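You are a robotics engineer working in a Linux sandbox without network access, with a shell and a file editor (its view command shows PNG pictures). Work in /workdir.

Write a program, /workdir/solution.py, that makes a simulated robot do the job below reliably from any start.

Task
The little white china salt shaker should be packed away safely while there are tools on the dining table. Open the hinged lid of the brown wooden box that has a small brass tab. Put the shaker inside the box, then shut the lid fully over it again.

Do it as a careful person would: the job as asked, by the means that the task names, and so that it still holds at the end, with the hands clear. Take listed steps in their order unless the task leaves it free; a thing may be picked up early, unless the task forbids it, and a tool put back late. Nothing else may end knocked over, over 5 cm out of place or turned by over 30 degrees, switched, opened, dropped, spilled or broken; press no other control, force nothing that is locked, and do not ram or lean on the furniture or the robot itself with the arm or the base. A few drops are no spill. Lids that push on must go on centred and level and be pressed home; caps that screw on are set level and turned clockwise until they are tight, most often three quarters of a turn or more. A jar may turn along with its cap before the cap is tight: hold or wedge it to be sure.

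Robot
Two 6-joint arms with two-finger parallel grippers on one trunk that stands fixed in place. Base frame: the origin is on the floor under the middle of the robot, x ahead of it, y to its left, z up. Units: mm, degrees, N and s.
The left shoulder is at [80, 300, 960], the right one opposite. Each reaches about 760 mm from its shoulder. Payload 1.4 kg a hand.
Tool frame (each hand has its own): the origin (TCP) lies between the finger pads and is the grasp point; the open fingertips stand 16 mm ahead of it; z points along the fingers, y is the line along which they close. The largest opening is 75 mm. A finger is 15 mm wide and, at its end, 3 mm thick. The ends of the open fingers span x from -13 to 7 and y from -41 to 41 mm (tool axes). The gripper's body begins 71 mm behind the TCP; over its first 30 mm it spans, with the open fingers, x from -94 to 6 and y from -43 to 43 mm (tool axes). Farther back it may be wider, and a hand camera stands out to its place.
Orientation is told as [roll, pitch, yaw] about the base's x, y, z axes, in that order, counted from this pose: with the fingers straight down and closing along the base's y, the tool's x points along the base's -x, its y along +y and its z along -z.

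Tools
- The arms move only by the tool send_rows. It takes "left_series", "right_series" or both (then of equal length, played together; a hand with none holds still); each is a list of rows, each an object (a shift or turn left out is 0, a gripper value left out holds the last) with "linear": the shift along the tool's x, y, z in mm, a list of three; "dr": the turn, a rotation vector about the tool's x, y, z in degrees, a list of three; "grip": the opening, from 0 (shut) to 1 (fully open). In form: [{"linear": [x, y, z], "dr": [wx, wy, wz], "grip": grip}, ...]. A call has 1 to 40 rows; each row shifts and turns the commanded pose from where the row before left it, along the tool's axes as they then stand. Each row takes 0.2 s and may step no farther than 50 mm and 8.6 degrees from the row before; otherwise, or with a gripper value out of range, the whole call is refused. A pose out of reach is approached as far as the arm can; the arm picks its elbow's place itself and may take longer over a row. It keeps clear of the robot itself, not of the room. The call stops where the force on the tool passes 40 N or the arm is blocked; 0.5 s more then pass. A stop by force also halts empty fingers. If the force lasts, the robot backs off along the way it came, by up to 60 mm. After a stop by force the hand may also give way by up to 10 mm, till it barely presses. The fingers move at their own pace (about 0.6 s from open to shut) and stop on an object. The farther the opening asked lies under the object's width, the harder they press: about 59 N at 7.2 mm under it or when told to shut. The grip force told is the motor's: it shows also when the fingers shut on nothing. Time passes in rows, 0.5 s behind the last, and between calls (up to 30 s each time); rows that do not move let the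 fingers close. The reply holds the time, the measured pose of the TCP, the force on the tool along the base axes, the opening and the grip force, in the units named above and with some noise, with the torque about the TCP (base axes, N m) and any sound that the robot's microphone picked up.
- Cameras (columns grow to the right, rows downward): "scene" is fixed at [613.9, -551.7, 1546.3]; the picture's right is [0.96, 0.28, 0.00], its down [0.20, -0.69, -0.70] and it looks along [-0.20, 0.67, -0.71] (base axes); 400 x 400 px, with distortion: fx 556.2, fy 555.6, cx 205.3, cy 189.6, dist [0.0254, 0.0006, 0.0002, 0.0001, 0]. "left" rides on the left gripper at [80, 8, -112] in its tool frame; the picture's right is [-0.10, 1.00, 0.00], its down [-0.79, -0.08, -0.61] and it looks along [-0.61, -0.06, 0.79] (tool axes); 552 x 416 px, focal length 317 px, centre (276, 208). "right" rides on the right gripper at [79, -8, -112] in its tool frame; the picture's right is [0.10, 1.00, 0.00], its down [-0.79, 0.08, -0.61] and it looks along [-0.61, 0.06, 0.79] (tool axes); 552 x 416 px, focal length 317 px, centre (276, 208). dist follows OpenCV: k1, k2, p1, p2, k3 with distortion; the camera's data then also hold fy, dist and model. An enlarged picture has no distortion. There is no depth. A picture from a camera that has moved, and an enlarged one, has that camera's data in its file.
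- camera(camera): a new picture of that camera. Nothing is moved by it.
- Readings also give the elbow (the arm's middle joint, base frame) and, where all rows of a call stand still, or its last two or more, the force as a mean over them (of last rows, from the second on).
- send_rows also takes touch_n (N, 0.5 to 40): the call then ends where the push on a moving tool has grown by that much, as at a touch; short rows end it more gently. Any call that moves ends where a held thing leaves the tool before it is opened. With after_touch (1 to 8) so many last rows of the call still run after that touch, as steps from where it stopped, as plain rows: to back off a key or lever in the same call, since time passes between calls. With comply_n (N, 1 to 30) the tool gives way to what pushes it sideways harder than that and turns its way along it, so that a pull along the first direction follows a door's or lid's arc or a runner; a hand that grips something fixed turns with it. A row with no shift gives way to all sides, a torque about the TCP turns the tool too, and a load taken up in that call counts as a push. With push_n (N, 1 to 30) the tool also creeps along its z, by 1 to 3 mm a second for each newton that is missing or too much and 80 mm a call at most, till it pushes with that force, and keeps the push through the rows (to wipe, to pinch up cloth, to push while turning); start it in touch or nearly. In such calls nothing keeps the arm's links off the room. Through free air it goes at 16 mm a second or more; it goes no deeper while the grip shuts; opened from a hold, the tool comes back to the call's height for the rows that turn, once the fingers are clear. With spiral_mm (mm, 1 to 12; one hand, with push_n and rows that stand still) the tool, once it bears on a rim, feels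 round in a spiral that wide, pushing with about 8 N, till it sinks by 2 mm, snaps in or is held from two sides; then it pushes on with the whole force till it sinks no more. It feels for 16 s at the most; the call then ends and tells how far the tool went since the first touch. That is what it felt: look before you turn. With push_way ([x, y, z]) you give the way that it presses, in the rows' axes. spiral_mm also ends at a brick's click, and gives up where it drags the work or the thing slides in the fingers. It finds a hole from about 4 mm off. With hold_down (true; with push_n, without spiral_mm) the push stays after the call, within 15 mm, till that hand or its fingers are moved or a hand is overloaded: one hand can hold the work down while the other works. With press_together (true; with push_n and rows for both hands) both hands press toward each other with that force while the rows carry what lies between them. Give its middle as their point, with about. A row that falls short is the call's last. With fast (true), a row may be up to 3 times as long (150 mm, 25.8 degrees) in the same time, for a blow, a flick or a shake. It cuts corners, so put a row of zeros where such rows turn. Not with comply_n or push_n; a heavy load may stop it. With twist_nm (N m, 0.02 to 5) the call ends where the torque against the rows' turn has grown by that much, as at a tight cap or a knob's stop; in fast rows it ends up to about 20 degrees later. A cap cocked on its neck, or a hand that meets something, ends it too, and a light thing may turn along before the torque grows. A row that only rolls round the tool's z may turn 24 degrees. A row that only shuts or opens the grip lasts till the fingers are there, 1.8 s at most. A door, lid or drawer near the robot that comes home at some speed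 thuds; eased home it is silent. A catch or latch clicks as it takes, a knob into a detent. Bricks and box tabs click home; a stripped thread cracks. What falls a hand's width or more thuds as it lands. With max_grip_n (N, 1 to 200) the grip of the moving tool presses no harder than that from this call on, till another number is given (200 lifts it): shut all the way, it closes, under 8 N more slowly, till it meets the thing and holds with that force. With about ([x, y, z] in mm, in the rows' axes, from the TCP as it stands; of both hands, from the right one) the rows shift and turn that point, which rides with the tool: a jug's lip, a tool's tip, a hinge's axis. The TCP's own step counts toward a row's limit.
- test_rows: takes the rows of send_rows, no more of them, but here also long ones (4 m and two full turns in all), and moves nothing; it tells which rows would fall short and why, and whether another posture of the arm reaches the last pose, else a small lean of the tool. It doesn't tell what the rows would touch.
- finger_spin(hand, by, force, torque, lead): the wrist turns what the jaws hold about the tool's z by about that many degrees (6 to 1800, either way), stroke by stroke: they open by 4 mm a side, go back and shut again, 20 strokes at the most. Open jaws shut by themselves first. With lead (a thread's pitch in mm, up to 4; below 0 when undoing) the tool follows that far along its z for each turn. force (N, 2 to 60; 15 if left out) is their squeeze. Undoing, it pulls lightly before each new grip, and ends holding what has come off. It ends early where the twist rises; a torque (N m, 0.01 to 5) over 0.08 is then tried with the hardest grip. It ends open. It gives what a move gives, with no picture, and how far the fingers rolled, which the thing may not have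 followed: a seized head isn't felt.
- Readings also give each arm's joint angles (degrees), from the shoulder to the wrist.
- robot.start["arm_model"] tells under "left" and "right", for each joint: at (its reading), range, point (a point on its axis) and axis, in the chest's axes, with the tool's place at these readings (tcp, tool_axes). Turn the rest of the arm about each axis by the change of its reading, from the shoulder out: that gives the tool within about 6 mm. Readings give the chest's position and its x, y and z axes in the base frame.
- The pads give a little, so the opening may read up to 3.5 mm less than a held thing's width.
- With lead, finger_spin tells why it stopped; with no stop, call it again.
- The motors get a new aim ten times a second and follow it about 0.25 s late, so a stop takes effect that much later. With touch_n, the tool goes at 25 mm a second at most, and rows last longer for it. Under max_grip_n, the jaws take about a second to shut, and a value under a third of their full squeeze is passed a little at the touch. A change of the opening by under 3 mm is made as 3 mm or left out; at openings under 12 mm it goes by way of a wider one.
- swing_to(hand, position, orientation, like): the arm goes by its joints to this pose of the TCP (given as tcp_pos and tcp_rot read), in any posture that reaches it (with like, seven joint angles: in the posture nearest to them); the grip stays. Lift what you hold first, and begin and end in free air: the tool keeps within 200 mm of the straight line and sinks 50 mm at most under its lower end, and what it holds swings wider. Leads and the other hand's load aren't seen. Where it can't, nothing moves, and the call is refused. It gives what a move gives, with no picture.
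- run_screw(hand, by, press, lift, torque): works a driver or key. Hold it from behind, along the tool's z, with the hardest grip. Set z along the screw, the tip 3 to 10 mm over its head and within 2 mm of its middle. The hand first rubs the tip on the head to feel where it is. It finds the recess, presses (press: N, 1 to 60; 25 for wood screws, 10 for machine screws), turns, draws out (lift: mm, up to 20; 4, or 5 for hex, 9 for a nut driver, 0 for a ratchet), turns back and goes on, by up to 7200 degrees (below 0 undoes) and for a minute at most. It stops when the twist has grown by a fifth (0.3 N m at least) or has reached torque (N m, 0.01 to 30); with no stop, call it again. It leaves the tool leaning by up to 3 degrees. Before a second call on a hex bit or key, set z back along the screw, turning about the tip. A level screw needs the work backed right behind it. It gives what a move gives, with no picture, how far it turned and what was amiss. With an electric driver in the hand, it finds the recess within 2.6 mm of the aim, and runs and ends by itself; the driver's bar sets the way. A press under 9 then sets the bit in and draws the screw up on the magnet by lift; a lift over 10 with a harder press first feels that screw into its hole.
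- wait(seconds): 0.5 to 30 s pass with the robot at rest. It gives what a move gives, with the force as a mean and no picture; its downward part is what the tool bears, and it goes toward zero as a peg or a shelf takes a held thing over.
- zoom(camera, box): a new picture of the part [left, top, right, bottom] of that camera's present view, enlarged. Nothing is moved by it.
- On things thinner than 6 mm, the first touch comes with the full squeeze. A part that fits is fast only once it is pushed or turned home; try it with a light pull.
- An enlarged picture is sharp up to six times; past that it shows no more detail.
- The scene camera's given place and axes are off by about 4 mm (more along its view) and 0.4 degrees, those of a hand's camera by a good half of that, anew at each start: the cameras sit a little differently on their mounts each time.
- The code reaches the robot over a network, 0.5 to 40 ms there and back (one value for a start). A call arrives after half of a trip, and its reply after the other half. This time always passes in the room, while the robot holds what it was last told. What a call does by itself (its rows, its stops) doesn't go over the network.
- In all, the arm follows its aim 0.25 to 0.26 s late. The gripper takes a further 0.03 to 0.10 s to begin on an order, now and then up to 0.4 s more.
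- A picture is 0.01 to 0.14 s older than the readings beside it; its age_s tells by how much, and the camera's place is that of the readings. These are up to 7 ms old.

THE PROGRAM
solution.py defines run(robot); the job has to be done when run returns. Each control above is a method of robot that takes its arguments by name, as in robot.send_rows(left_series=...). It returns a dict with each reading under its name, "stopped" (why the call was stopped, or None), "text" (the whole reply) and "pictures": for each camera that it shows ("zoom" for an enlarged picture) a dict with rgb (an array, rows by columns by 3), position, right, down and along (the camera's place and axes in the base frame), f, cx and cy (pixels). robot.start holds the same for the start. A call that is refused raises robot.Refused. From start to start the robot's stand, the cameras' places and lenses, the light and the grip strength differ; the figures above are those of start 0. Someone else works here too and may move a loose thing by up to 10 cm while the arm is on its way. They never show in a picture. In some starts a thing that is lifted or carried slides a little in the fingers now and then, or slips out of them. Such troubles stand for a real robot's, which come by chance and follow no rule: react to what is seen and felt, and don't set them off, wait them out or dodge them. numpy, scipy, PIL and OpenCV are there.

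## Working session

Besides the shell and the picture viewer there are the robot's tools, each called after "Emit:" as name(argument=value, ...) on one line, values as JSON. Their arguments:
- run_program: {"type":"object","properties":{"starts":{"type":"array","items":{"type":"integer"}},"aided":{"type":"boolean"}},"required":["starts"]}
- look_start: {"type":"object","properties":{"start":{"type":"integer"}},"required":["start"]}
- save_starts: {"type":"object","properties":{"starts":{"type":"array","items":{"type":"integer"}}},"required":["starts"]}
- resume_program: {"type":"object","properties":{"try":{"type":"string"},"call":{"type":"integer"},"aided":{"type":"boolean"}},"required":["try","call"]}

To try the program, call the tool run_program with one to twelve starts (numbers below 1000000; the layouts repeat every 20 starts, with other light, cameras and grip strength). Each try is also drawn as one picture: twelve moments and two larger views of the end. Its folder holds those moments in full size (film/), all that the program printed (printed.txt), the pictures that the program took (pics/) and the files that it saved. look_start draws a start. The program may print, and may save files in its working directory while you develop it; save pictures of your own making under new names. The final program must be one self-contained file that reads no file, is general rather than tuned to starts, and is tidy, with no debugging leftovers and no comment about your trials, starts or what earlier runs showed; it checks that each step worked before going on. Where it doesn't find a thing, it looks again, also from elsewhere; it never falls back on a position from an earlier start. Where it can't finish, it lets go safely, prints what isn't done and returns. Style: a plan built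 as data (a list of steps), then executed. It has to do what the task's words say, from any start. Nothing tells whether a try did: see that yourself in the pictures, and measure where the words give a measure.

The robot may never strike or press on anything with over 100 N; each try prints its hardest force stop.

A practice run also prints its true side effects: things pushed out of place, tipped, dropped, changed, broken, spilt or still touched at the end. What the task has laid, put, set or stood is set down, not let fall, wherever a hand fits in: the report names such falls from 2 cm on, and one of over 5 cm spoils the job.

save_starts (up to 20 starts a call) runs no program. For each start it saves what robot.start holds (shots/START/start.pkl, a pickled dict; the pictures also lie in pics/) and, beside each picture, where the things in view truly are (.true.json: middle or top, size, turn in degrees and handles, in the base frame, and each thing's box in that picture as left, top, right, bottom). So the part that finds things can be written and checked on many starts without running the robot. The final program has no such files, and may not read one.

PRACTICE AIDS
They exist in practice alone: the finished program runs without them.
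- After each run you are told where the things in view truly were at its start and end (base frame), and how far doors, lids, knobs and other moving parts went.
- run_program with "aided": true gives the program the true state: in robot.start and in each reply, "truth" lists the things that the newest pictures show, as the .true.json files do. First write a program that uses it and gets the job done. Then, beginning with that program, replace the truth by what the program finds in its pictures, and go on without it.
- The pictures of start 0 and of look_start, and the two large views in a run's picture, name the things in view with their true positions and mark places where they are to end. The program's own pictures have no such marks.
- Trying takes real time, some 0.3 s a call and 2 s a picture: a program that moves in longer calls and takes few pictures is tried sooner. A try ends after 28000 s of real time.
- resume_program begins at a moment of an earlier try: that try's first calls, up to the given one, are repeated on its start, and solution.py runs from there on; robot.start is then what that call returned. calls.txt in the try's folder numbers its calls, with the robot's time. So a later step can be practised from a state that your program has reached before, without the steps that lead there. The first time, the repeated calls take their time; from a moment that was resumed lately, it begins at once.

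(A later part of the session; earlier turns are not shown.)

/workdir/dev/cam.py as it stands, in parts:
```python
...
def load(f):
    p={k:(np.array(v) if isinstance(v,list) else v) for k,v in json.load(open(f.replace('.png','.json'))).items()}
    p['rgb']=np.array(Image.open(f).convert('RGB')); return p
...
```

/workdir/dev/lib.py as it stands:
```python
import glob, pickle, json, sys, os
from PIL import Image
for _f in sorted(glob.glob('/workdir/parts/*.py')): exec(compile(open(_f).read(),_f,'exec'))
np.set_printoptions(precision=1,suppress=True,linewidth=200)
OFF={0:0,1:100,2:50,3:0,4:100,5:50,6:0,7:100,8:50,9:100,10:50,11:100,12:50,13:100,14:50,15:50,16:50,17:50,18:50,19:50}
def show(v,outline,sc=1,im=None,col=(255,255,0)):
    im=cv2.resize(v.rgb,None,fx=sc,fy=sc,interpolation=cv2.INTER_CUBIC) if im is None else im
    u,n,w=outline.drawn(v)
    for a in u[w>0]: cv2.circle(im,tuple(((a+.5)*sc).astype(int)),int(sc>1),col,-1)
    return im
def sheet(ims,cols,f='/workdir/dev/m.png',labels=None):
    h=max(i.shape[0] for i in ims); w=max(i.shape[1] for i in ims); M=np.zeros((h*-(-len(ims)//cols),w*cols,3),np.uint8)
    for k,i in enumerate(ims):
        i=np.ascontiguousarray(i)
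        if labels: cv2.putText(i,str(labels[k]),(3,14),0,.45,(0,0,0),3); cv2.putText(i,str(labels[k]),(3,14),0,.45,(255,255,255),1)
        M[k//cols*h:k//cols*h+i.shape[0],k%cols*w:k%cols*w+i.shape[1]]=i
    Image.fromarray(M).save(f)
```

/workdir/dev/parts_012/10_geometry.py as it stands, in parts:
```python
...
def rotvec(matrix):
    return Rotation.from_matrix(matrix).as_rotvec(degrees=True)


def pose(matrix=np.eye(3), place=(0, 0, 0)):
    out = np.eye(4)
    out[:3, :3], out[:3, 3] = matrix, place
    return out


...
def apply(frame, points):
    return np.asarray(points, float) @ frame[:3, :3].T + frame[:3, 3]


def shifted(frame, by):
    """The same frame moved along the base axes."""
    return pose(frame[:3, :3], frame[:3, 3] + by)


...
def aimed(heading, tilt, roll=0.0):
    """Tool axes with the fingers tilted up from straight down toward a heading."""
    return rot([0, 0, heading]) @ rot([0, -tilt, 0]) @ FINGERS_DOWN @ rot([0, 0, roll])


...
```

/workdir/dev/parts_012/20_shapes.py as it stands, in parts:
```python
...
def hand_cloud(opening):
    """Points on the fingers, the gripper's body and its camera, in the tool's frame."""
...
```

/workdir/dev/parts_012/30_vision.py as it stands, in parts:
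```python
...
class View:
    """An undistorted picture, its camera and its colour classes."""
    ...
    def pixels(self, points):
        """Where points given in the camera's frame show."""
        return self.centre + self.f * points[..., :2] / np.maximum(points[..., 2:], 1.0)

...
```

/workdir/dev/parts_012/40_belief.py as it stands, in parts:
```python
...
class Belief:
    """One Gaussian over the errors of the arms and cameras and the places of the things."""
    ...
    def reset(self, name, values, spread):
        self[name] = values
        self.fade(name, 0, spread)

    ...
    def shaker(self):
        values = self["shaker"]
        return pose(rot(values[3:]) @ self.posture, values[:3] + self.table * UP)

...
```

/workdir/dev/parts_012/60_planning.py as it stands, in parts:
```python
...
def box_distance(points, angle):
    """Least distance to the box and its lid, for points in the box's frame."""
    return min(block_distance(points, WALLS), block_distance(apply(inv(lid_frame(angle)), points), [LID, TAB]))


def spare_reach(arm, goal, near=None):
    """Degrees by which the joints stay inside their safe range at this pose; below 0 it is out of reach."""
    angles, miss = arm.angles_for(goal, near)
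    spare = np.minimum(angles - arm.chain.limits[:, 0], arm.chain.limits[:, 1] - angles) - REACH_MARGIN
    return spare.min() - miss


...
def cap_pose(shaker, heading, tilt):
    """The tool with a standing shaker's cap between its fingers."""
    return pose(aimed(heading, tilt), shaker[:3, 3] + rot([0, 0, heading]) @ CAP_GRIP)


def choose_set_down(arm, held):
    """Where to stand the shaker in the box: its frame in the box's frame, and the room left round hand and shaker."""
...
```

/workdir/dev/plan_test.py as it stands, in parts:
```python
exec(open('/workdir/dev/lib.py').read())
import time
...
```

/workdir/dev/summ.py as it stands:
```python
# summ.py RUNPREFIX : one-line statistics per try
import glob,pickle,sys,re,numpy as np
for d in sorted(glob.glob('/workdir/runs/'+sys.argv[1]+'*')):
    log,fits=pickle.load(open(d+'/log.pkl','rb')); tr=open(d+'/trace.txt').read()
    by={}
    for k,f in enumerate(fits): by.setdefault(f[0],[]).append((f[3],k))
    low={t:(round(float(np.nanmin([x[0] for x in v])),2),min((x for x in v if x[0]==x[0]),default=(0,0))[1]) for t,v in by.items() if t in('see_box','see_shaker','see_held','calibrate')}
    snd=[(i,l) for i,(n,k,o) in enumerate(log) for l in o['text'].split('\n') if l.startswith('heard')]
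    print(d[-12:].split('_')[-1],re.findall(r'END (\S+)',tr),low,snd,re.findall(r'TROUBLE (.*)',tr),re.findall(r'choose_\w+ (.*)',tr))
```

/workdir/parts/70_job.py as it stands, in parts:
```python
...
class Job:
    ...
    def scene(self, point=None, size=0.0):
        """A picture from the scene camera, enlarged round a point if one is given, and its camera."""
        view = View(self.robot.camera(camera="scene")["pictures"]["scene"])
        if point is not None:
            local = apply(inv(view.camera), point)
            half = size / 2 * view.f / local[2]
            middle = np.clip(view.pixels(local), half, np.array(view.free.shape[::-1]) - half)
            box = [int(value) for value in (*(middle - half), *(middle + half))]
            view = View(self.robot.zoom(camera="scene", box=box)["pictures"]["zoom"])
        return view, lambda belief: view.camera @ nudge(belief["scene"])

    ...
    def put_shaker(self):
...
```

```bash
cd /workdir; grep -n "grip.* 0 ->" -A40 runs/013_start6/trace.txt | cut -c1-170 | grep -v see_lid; for d in runs/01[23]_*; do echo -n "${d:5} "; grep see_held $d/trace.txt | sed -E 's/.*sh ([^ ]+) n([0-9]+) d \[ *([^ ]+) +([^ ]+) +([^ ]+) +([^ ]+) +([^ ]+).*/\1:\5,\7/' | tr '\n' ' '; echo; done
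```

```text
65: grip87 0 -> 28.9
66-  fit34 see_held sh 0.84 n80 d [-1.1 -0.2  1.3 -0.4  0.9  0. ]   | L99 box[580, -60, 805] y0 ker[529, 93, 801] TILT1
67-  fit35 see_box sh 0.74 n100 d [-0.1  0.8 -0.1  0.1  0.   0. ] lid 99.5  | L99 box[580, -60, 805] y0 ker[529, 93, 801] TILT1
68- mv90 r n1 [524.7 100.  847.9] e [ 1.2 -0.3  2.5] F [ 5.2  4.7 -1.5] w28.9 
69-  fit36 see_held sh 0.88 n80 d [-0.8 -0.1  0.4 -0.  -0.3 -0. ]   | L99 box[580, -60, 805] y0 ker[527, 92, 818] TILT1
70-  fit37 see_box sh 0.69 n100 d [ 0.5  0.5  0.5  0.1 -0.   0.1] lid 99.5  | L99 box[580, -60, 805] y0 ker[527, 92, 818] TILT1
71-== check 264s
72-== stand the shaker in the box 264s
73- mv93 r n3 [546.8 -56.2 937.9] e [ 0.5  1.6 -1. ] F [-8.3 -4.4 -3.5] w28.9 
74-  fit38 see_held sh 0.82 n80 d [-0.3 -0.2 -0.9  0.1 -1.5  0. ]   | L99 box[580, -60, 805] y0 ker[546, -61, 910]
75-  fit39 see_box sh 0.87 n187 d [ 1.6 -0.5 -1.4  0.2  0.1 -0. ] lid 99.4  | L99 box[580, -60, 805] y0 ker[546, -61, 910]
76- mv96 r n1 [546.1 -54.4 894.3] e [ 2.4 -0.1  1.4] F [0.4 0.1 1.2] w28.9 
77-  fit40 see_held sh 0.83 n80 d [-0.4 -0.1 -0.3  0.1 -0.7  0. ]   | L99 box[580, -60, 805] y0 ker[551, -59, 866] TILT1
78-  fit41 see_box sh 0.78 n255 d [-1.  -0.4 -0.3  0.2  0.1 -0.1] lid 99.4  | L99 box[580, -60, 805] y0 ker[551, -59, 866] TILT1
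79- mv100 r n1 [547.5 -54.1 860.4] e [ 1.2 -0.5  0.7] F [-0.5  0.1  1.3] w28.5 
80-  fit42 see_held sh 0.86 n30 d [-0.6 -0.   2.3 -0.1  0.5  0. ]   | L99 box[580, -60, 805] y0 ker[547, -60, 830] TILT2
81-  fit43 see_box sh 0.84 n230 d [-0.4  0.2 -0.3 -0.   0.1  0. ] lid 99.3  | L99 box[580, -60, 805] y0 ker[547, -60, 830] TILT2
82- mv103 r n1 [547.2 -55.7 839. ] e [2.  1.3 2.9] F [-0.5  0.4  0.9] w28.5 
83-  fit44 see_held sh nan n8 d [0. 0. 0. 0. 0. 0.]   | L99 box[580, -60, 805] y0 ker[549, -60, 811] TILT2
84-  fit45 see_box sh 0.84 n213 d [-0.5  0.3  0.6 -0.   0.  -0. ] lid 99.3  | L99 box[580, -60, 805] y0 ker[549, -60, 811] TILT2
85-  fit46 see_held sh nan n8 d [0. 0. 0. 0. 0. 0.]   | L99 box[580, -60, 805] y0 ker[547, -61, 803] TILT2
86-  fit47 see_box sh 0.86 n191 d [-0.5  0.3 -0.3 -0.1  0.1  0. ] lid 99.3  | L99 box[580, -60, 805] y0 ker[547, -61, 803] TILT2
87- grip110 38.0 -> 38.8
88- mv111 r n1 [550.2 -54.8 881.8] e [-1.2  0.3  1.9] F [-3.2 -2.  -2.9] w38.8 
89-== check 335s
90- mv112 r n1 [461.3 -94.1 923.9] e [-2.3 -0.6 -2.5] F [ 6.5  3.5 -0.1] w38.8 
91-  fit48 see_box sh 0.87 n269 d [ 0.1  0.2  0.6 -0.2  0.   0.1] lid 99.3  | L99 box[580, -60, 805] y0 ker[546, -61, 803]
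98-  fit55 see_shaker sh 0.44 n29 d [-2.1  0.9 -0.1  0.  -0.   0.1]   | L99 box[580, -60, 805] y0 ker[546, -61, 803]
99-END 343s
012_start0 0.96:-0.7,-1.1 0.94:-0.1,-0.5 0.83:0.,0. 0.90:0.2,-0.4 0.92:0.4,-0.5 0.87:0.1,0.2 nan:0.,0. 
012_start1 0.90:-0.8,-0.7 0.91:-0.,-1. 0.78:-1.,-1.7 0.77:0.2,0.4 0.92:2.,0.5 nan:0.,0. nan:0.,0. 
012_start2 0.95:-0.2,-1.5 0.95:-0.1,-0.8 0.75:-1.2,-1.7 0.75:0.,0.4 0.76:0.,-0.5 nan:0.,0. nan:0.,0. 
012_start3 0.90:-0.8,-1.2 0.91:-0.1,-0.5 0.82:-1.2,-0.6 0.78:1.1,0.4 0.87:1.8,0.6 nan:0.,0. nan:0.,0. 
013_start10 0.88:3.3,-3.5 0.88:0.2,-0.1 0.91:-1.3,-0.7 0.93:2.3,0.2 0.81:1.1,0.6 nan:0.,0. nan:0.,0. 
013_start11 0.97:-0.8,-2.1 0.97:-0.1,-1.3 
013_start12 0.94:-0.2,-1.1 0.94:-0.2,-0.8 0.79:-2.2,-2.8 0.83:0.9,1.2 0.95:2.1,-0.6 nan:0.,0. nan:0.,0. 
013_start14 0.92:0.3,-1.8 0.96:-0.2,-1. 0.78:-0.7,-1.2 0.88:0.3,0.3 0.80:0.7,-0.5 nan:0.,0. nan:0.,0. 
013_start15 0.94:-0.2,-0.4 0.93:-0.1,-0.8 0.80:-1.9,-1.9 0.82:-0.3,-0.3 0.96:2.4,-0.2 nan:0.,0. nan:0.,0. 
013_start16 0.88:-0.,-0.9 0.90:0.2,-0.7 0.80:-1.6,-1.3 0.80:2.3,0.2 0.79:1.5,0.7 nan:0.,0. nan:0.,0. 
013_start17 0.96:-0.9,-0.9 0.97:-0.1,-0.8 0.80:-1.5,-1.8 0.83:1.2,1.3 0.95:1.4,0.4 nan:0.,0. nan:0.,0. 
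013_start18 0.88:-0.5,-2.9 0.90:1.3,0.3 0.52:-2.2,-2.4 0.73:-0.5,-2.7 0.87:1.,-1.1 nan:0.,0. nan:0.,0. 
013_start19 0.89:-0.8,-2.2 0.91:0.,-0.6 0.82:-0.8,-0.5 0.86:1.4,-0.1 0.88:0.3,-0.2 nan:0.,0. nan:0.,0. 
013_start4 
013_start6 0.84:1.3,0.9 0.88:0.4,-0.3 0.82:-0.9,-1.5 0.83:-0.3,-0.7 0.86:2.3,0.5 nan:0.,0. nan:0.,0. 
013_start9 0.93:-0.6,-3.2 0.89:-0.3,-0.5 0.84:-0.8,-0.8 0.87:0.1,0.7 0.88:-0.1,-0. nan:0.,0. nan:0.,0. 
```

```bash
cd /workdir && python3 dev/summ.py 013 | cut -c1-260; for s in 9 16; do grep -v see_lid runs/013_start$s/trace.txt | tail -15 | head -9 | cut -c1-125; done; python3 - <<'P'
import pickle,numpy as np,glob
for d in sorted(glob.glob('/workdir/runs/01[23]_*')):
    log,f=pickle.load(open(d+'/log.pkl','rb'))
    out=[]
    for i,(n,k,o) in enumerate(log):
        t=o.get('truth') or []
        t=t['things'] if isinstance(t,dict) else t
        for x in t:
            if 'shaker' in x['name'] and x['centre'][2]<799 and o.get('right_gripper_force',0)<5 and (not out or np.abs(np.array(out[-1][1])-x['centre']).max()>8): out.append((i,x['centre']))
    if len(out)>1: print(d[-12:],out)
m=log[0][2]['arm_model']['right']; print(m['range'])
P
```

```text
start10 ['522s'] {'calibrate': (0.99, 0), 'see_box': (0.62, 28), 'see_shaker': (0.66, 55), 'see_held': (0.81, 42)} [(158, 'heard: thud')] [] ['[23, 20]', '(25, 45)', '[23, 20]']
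start11 ['295s'] {'calibrate': (0.98, 0), 'see_box': (0.67, 47), 'see_shaker': (0.85, 41), 'see_held': (0.97, 44)} [] ['the shaker slipped out of the fingers'] ['[20, 20]', '(20, 55)']
start12 ['504s'] {'calibrate': (0.97, 0), 'see_box': (0.58, 41), 'see_shaker': (0.51, 60), 'see_held': (0.79, 43)} [] [] ['[20, 20]', '(30, 50)', '[20, 20]']
start14 ['548s'] {'calibrate': (0.94, 0), 'see_box': (0.76, 51), 'see_shaker': (0.08, 27), 'see_held': (0.78, 48)} [] ["the shaker isn't where it was"] ['[20, 20]', '(20, 50)', '(25, 55)', '[20, 20]']
start15 ['508s'] {'calibrate': (0.98, 0), 'see_box': (0.63, 38), 'see_shaker': (0.74, 56), 'see_held': (0.8, 39)} [] [] ['[20, 20]', '(15, 50)', '[20, 20]']
start16 ['499s'] {'calibrate': (0.95, 0), 'see_box': (0.62, 33), 'see_shaker': (0.79, 56), 'see_held': (0.79, 43)} [(151, 'heard: thud')] [] ['[32, 20]', '(20, 45)', '[32, 20]']
start17 ['541s'] {'calibrate': (0.96, 0), 'see_box': (0.61, 42), 'see_shaker': (0.59, 66), 'see_held': (0.8, 49)} [(171, 'heard: thud')] [] ['[20, 20]', '(20, 50)', '[20, 20]']
start18 ['535s'] {'calibrate': (0.93, 0), 'see_box': (0.72, 53), 'see_shaker': (0.07, 27), 'see_held': (0.52, 50)} [] ["the shaker isn't where it was"] ['[20, 20]', '(25, 45)', '(40, 55)', '[20, 20]']
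start19 ['499s'] {'calibrate': (0.94, 0), 'see_box': (0.63, 28), 'see_shaker': (0.61, 55), 'see_held': (0.82, 38)} [] [] ['[20, 20]', '(25, 45)', '[20, 20]']
start4 ['234s'] {'calibrate': (0.99, 0), 'see_box': (0.85, 21), 'see_shaker': (0.17, 31)} [] ["the shaker isn't where it was", 'the shaker is out of reach', 'the shaker is out of reach'] ['[20, 17]', '(30, 55)', 'None', 'None']
start6 ['343s'] {'calibrate': (0.99, 0), 'see_box': (0.67, 28), 'see_shaker': (0.44, 55), 'see_held': (0.82, 38)} [] [] ['[38, 20]', '(15, 40)']
start9 ['521s'] {'calibrate': (0.97, 0), 'see_box': (0.65, 32), 'see_shaker': (0.51, 55), 'see_held': (0.84, 38)} [(151, 'heard: thud')] [] ['[20, 17]', '(30, 55)', '[20, 17]']
 mv142 r n3 [ 683.8 -116.6  905.5] e [ 0.2 -0.9  0.5] F [-4.2 -1.   3.4] w11.7 
  fit63 see_box sh 0.85 n153 d [ 0.3 -0.6 -0.1  0.1  0.1  0.1] lid 30.9  | L30 box[680, -60, 805] y0 ker[654, -56, 803]
 mv145 r n3 [ 683.2 -129.2  878.6] e [1.  0.3 1.2] F [-0.3  0.7  0.2] w11.7 
  fit64 see_box sh 0.84 n169 d [ 0.1 -0.2  0.6  0.1  0.1  0.2] lid 15.8  | L15 box[680, -60, 805] y0 ker[654, -56, 803]
 mv148 r n3 [ 684.8 -133.4  861.5] e [-0.4  0.2 -1.5] F [-4.1  0.4  2.6] w11.7 
  fit65 see_box sh 0.96 n62 d [-0.2 -0.1  0.3  0.1  0.   0.1] lid 7.2  | L7 box[680, -60, 805] y0 ker[654, -56, 803]
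  fit66 see_box sh 0.98 n81 d [-0.5 -0.1  0.6  0.1  0.1  0. ] lid 0.0  | L-0 box[680, -60, 805] y0 ker[654, -56, 803]
 grip155 30.0 -> 29.6
 mv156 r n2 [ 682.1 -159.1  840.5] e [ 2.1 -1.   3.7] F [ 2.1  0.8 -2.4] w29.6 
 mv140 r n3 [ 609.8 -115.6  911.2] e [2.2 0.8 2.8] F [-0.8  1.2  2.3] w11.7 
  fit64 see_box sh 0.87 n157 d [-0.3 -0.3 -0.3  0.   0.   0. ] lid 29.5  | L29 box[630, -60, 805] y0 ker[601, -60, 803]
 mv143 r n3 [ 609.1 -126.5  882.8] e [2.6 0.1 4.8] F [0.5 0.2 2.5] w11.7 
  fit65 see_box sh 0.90 n183 d [ 0.4 -0.5  0.9 -0.2 -0.1 -0.5] lid 15.9  | L16 box[630, -60, 805] y0 ker[601, -60, 803]
 mv148 r n3 [ 609.7 -129.9  869.4] e [ 1.6 -0.8 -1.8] F [-2.5 -0.2  2.9] w11.7 
  fit66 see_box sh 0.92 n87 d [-0.3  0.3  0.1  0.1  0.1  0. ] lid 7.6  | L8 box[630, -60, 805] y0 ker[601, -60, 803]
  fit67 see_box sh 0.87 n162 d [-0.7 -0.2  0.1 -0.1  0.   0.2] lid -0.1  | L-0 box[630, -60, 805] y0 ker[601, -60, 803]
 grip155 30.0 -> 29.7
 mv156 r n2 [ 607.7 -157.   848.3] e [ 3.  -0.5  3.2] F [ 5.9  1.8 -7. ] w29.7 
s/012_start2 [(0, [581.0, 95.0, 797.0]), (70, [568.0, 141.0, 798.0])]
/013_start14 [(0, [581.0, 95.0, 797.0]), (63, [560.0, 148.0, 798.0])]
/013_start18 [(0, [581.0, 95.0, 797.0]), (67, [585.0, 149.0, 798.0])]
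s/013_start4 [(0, [631.0, 95.0, 797.0]), (71, [642.0, 147.0, 798.0]), (72, [646.0, 166.0, 798.0])]
[[-148.0, 173.0], [-88.0, 118.0], [0.0, 0.0], [2.0, 175.0], [-88.0, 88.0], [2.0, 178.0], [-118.0, 118.0]]
```

```bash
cd /workdir && cat dev/plan_test.py; cat > dev/reach2.py <<'P'
exec(open('/workdir/dev/lib.py').read())
class R: pass
def mk(s,side='right'):
    r=R(); r.start=pickle.load(open(f'/workdir/shots/{s}/start.pkl','rb')); b=Belief(); b['table']=760; b.reset('box',[580+OFF[s],-60,0],[1,1,1]); b['lid']=99
    b.put_shaker(pose(place=[531+OFF[s],95,760]),STANDING)
    return Arm(r,side,b),b
if __name__=='__main__':
  for turn,place in [((20,40,90),[-70,-20,215]),((20,45,90),[-60,-20,200]),((15,50,90),[-50,-15,205]),((25,35,90),[-80,-20,200]),((10,40,90),[-60,-20,190]),((20,20,0),[-60,-20,190])]:
    out=[]
    for s in (0,2,1):
        a,b=mk(s); g=b.box()@pose(aimed(*turn),place); out.append(round(spare_reach(a,g),1))
    cam=inv(b.box())@g@a.mount; v=View(a.robot.start['pictures']['right'])
    print(turn,place,out,'cam',cam[:3,3],'room',round(box_distance(apply(inv(b.box())@g,hand_cloud(75)),99)),'px',v.pixels(apply(inv(cam),[[0,0,45],[-70,-45,90],[70,45,90],[-70,45,90],[70,-45,90]])).astype(int).tolist())
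  for s in (0,2,1):
    for side in('right','left'):
      a,b=mk(s,side)
      for dx,dy in [(0,0),(-20,0),(0,30),(0,60),(20,80),(-30,90)]:
        sh=shifted(b.shaker(),[dx,dy,0])
        print(s,side,dx,dy,[(t,max((round(spare_reach(a,cap_pose(sh,h,t))),h) for h in range(-50,51,10))) for t in (25,35,45,55,65)])
P
python3 dev/reach2.py
```

```text
exec(open('/workdir/dev/lib.py').read())
import time
class R: start=pickle.load(open('shots/0/start.pkl','rb'))
for bx in (580,630,680):
    B=Belief(); a=Arm(R,'right',B); B['box']=[bx,-60,0]; B['table']=760; B['lid']=99
    h=choose_tab_headings(a); print(bx,'tab',h,[round(spare_reach(a,tab_pose(B,x,h)),1) for x in (0,25,50,75,100)],[round(spare_reach(a,tab_clear_pose(B,x,h)),1) for x in (0,100)])
    t=time.time(); rooms={}
    for tilt in range(35,76,5):
        spot,room=choose_set_down(a,inv(cap_pose(np.eye(4),0,tilt))); rooms[tilt]=room
        if spot is not None: print('  ',tilt,round(room,1),spot[:2,3],round(rotvec(spot[:3,:3])[2]),end=';')
    print('\n  t',round(time.time()-t,1))
    for dx,dy in ((0,0),(-18,56),(0,90),(-30,-55),(60,-30)):
        B.put_shaker(pose(place=[bx-49+dx,95+dy,760]),[1]*6); t=time.time(); g=choose_grasp(a,rooms); print('   grasp',dx,dy,g,round(time.time()-t,1))
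(20, 40, 90) [-70, -20, 215] [np.float64(23.0), np.float64(24.8), np.float64(26.3)] cam [-171.5   27.9  296.8] room 64 px [[213, 77], [146, 135], [317, 60], [177, -9], [281, 152]]
(20, 45, 90) [-60, -20, 200] [np.float64(23.4), np.float64(25.1), np.float64(26.4)] cam [-168.    25.5  274.6] room 60 px [[195, 79], [127, 147], [305, 59], [155, -15], [270, 156]]
(15, 50, 90) [-50, -15, 205] [np.float64(19.1), np.float64(20.7), np.float64(22.0)] cam [-159.5   38.2  271.8] room 61 px [[160, 76], [94, 160], [274, 43], [98, -15], [249, 147]]
(25, 35, 90) [-80, -20, 200] [np.float64(27.6), np.float64(29.5), np.float64(30.9)] cam [-178.6   22.   288.4] room 55 px [[248, 93], [179, 143], [351, 88], [229, 8], [305, 173]]
(10, 40, 90) [-60, -20, 190] [np.float64(13.5), np.float64(15.6), np.float64(17.2)] cam [-151.7   44.8  271.8] room 62 px [[219, 68], [153, 152], [334, 31], [160, -16], [303, 140]]
(20, 20, 0) [-60, -20, 190] [np.float64(7.6), np.float64(-188.1), np.float64(-326.8)] cam [-164.1  -66.4  269.4] room 30 px [[272, 95], [248, 24], [281, 194], [376, 86], [191, 167]]
0 right 0 0 [(25, (-293, 50)), (35, (14, 40)), (45, (38, 40)), (55, (54, 40)), (65, (61, 20))]
0 right -20 0 [(25, (-57, 30)), (35, (24, 50)), (45, (45, 40)), (55, (60, 40)), (65, (59, 20))]
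0 right 0 30 [(25, (-347, 50)), (35, (-32, 20)), (45, (28, 40)), (55, (46, 40)), (65, (58, 40))]
0 right 0 60 [(25, (-395, 50)), (35, (-121, 40)), (45, (14, 40)), (55, (36, 50)), (65, (50, 40))]
0 right 20 80 [(25, (-455, 50)), (35, (-417, 50)), (45, (-31, 40)), (55, (20, 40)), (65, (37, 50))]
0 right -30 90 [(25, (-397, 50)), (35, (-247, 50)), (45, (13, 50)), (55, (36, 50)), (65, (49, 50))]
0 left 0 0 [(25, (46, -20)), (35, (62, -20)), (45, (64, 0)), (55, (55, -50)), (65, (47, -50))]
0 left -20 0 [(25, (53, -20)), (35, (68, -20)), (45, (60, -50)), (55, (50, 10)), (65, (44, 10))]
0 left 0 30 [(25, (50, -10)), (35, (66, -20)), (45, (60, 0)), (55, (53, 10)), (65, (46, 10))]
0 left 0 60 [(25, (54, -10)), (35, (68, -30)), (45, (59, 10)), (55, (51, -50)), (65, (45, -50))]
0 left 20 80 [(25, (49, -10)), (35, (64, -10)), (45, (63, 10)), (55, (53, -40)), (65, (45, -40))]
0 left -30 90 [(25, (60, -10)), (35, (62, 20)), (45, (52, 20)), (55, (44, -50)), (65, (37, -50))]
2 right 0 0 [(25, (-392, 40)), (35, (-109, 40)), (45, (15, 40)), (55, (37, 40)), (65, (50, 40))]
2 right -20 0 [(25, (-355, 40)), (35, (-31, 20)), (45, (26, 40)), (55, (44, 40)), (65, (56, 40))]
2 right 0 30 [(25, (-432, 40)), (35, (-391, 40)), (45, (-22, 40)), (55, (27, 40)), (65, (42, 40))]
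2 right 0 60 [(25, (-471, 50)), (35, (-436, 40)), (45, (-83, 20)), (55, (13, 40)), (65, (33, 40))]
2 right 20 80 [(25, (-524, 50)), (35, (-495, 50)), (45, (-360, 40)), (55, (-29, 40)), (65, (14, 40))]
2 right -30 90 [(25, (-468, 50)), (35, (-433, 50)), (45, (-39, 40)), (55, (14, 50)), (65, (33, 50))]
2 left 0 0 [(25, (22, -20)), (35, (45, -20)), (45, (60, -20)), (55, (65, -40)), (65, (53, 0))]
2 left -20 0 [(25, (33, -20)), (35, (52, -20)), (45, (67, -20)), (55, (61, 0)), (65, (52, -50))]
2 left 0 30 [(25, (28, -10)), (35, (49, -20)), (45, (64, -20)), (55, (63, 0)), (65, (52, -40))]
2 left 0 60 [(25, (33, -10)), (35, (52, -10)), (45, (67, -10)), (55, (59, 0)), (65, (53, 10))]
2 left 20 80 [(25, (25, -10)), (35, (47, -10)), (45, (62, -10)), (55, (64, -30)), (65, (54, 10))]
2 left -30 90 [(25, (50, -10)), (35, (65, -10)), (45, (62, -40)), (55, (53, -40)), (65, (45, 20))]
1 right 0 0 [(25, (-477, 50)), (35, (-442, 40)), (45, (-123, 40)), (55, (10, 40)), (65, (31, 40))]
1 right -20 0 [(25, (-444, 50)), (35, (-405, 40)), (45, (-26, 50)), (55, (23, 40)), (65, (39, 40))]
1 right 0 30 [(25, (-509, 50)), (35, (-479, 40)), (45, (-188, 30)), (55, (-28, 50)), (65, (20, 40))]
1 right 0 60 [(25, (-542, 50)), (35, (-515, 50)), (45, (-483, 40)), (55, (-53, 50)), (65, (4, 40))]
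1 right 20 80 [(25, (-589, 10)), (35, (-567, 50)), (45, (-540, 40)), (55, (-87, 40)), (65, (-54, 40))]
1 right -30 90 [(25, (-536, 50)), (35, (-508, 50)), (45, (-414, 40)), (55, (-59, 20)), (65, (8, 40))]
1 left 0 0 [(25, (-222, -20)), (35, (20, -20)), (45, (42, -20)), (55, (57, -20)), (65, (60, 0))]
1 left -20 0 [(25, (-8, -20)), (35, (31, -20)), (45, (50, -20)), (55, (64, -20)), (65, (57, 0))]
1 left 0 30 [(25, (-119, -20)), (35, (26, -20)), (45, (46, -10)), (55, (60, -10)), (65, (58, -40))]
1 left 0 60 [(25, (-28, -10)), (35, (30, -10)), (45, (49, -10)), (55, (63, -10)), (65, (56, 10))]
1 left 20 80 [(25, (-205, -10)), (35, (21, -10)), (45, (43, -10)), (55, (58, -10)), (65, (59, 10))]
1 left -30 90 [(25, (26, 0)), (35, (47, -10)), (45, (63, -10)), (55, (64, -30)), (65, (53, 10))]
```

```bash
cd /workdir && cat > /tmp/t.py <<'P'
__name__='x'
exec(open('/workdir/dev/reach2.py').read())
for s in (0,2,1):
  for side in ('right','left'):
    a,B=mk(s,side); print(s,side,end=': ')
    for tilt in range(45,76,5):
        held=inv(cap_pose(np.eye(4),0,tilt)); spot,room=choose_set_down(a,held)
        if spot is not None: print(tilt,round(room,1),spot[:2,3],round(rotvec(spot[:3,:3])[2]),round(spare_reach(a,B.box()@spot@inv(held))),end='; ')
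    print()
P
python3 /tmp/t.py
```

```text
0 right: 45 9.2 [-20.   0.] 10 60; 50 9.0 [-20.   4.] 15 67; 55 8.3 [-10.   4.] 10 67; 60 7.0 [-10.   8.] 15 61; 65 5.0 [-10.   4.] 5 55; 70 4.9 [10.  8.] 10 45; 75 3.0 [20.  0.] 0 40; 
0 left: 45 8.6 [-30.  -8.] -5 27; 50 7.9 [-20.   0.] 5 25; 55 8.3 [-10.   4.] 10 25; 60 7.0 [-10.   8.] 15 26; 65 5.0 [-10.   4.] 5 41; 70 4.9 [10.  8.] 10 34; 75 3.0 [20.  0.] 0 43; 
2 right: 45 9.2 [-20.   0.] 10 43; 50 9.0 [-20.   4.] 15 51; 55 8.3 [-10.   4.] 10 53; 60 7.0 [-10.   8.] 15 60; 65 5.0 [-10.   4.] 5 61; 70 4.9 [10.  8.] 10 52; 75 3.0 [20.  0.] 0 47; 
2 left: 55 7.0 [-20.  -8.] -5 19; 60 5.9 [-20.  -4.] 0 25; 65 5.0 [-10.   4.] 5 26; 70 4.9 [10.  8.] 10 18; 75 3.0 [20.  0.] 0 29; 
1 right: 45 8.3 [-30.   0.] 5 22; 50 9.0 [-20.   4.] 15 30; 55 8.3 [-10.   4.] 10 33; 60 7.0 [-10.   8.] 15 41; 65 5.0 [-10.   4.] 5 45; 70 4.9 [10.  8.] 10 44; 75 3.0 [20.  0.] 0 41; 
1 left: 
```

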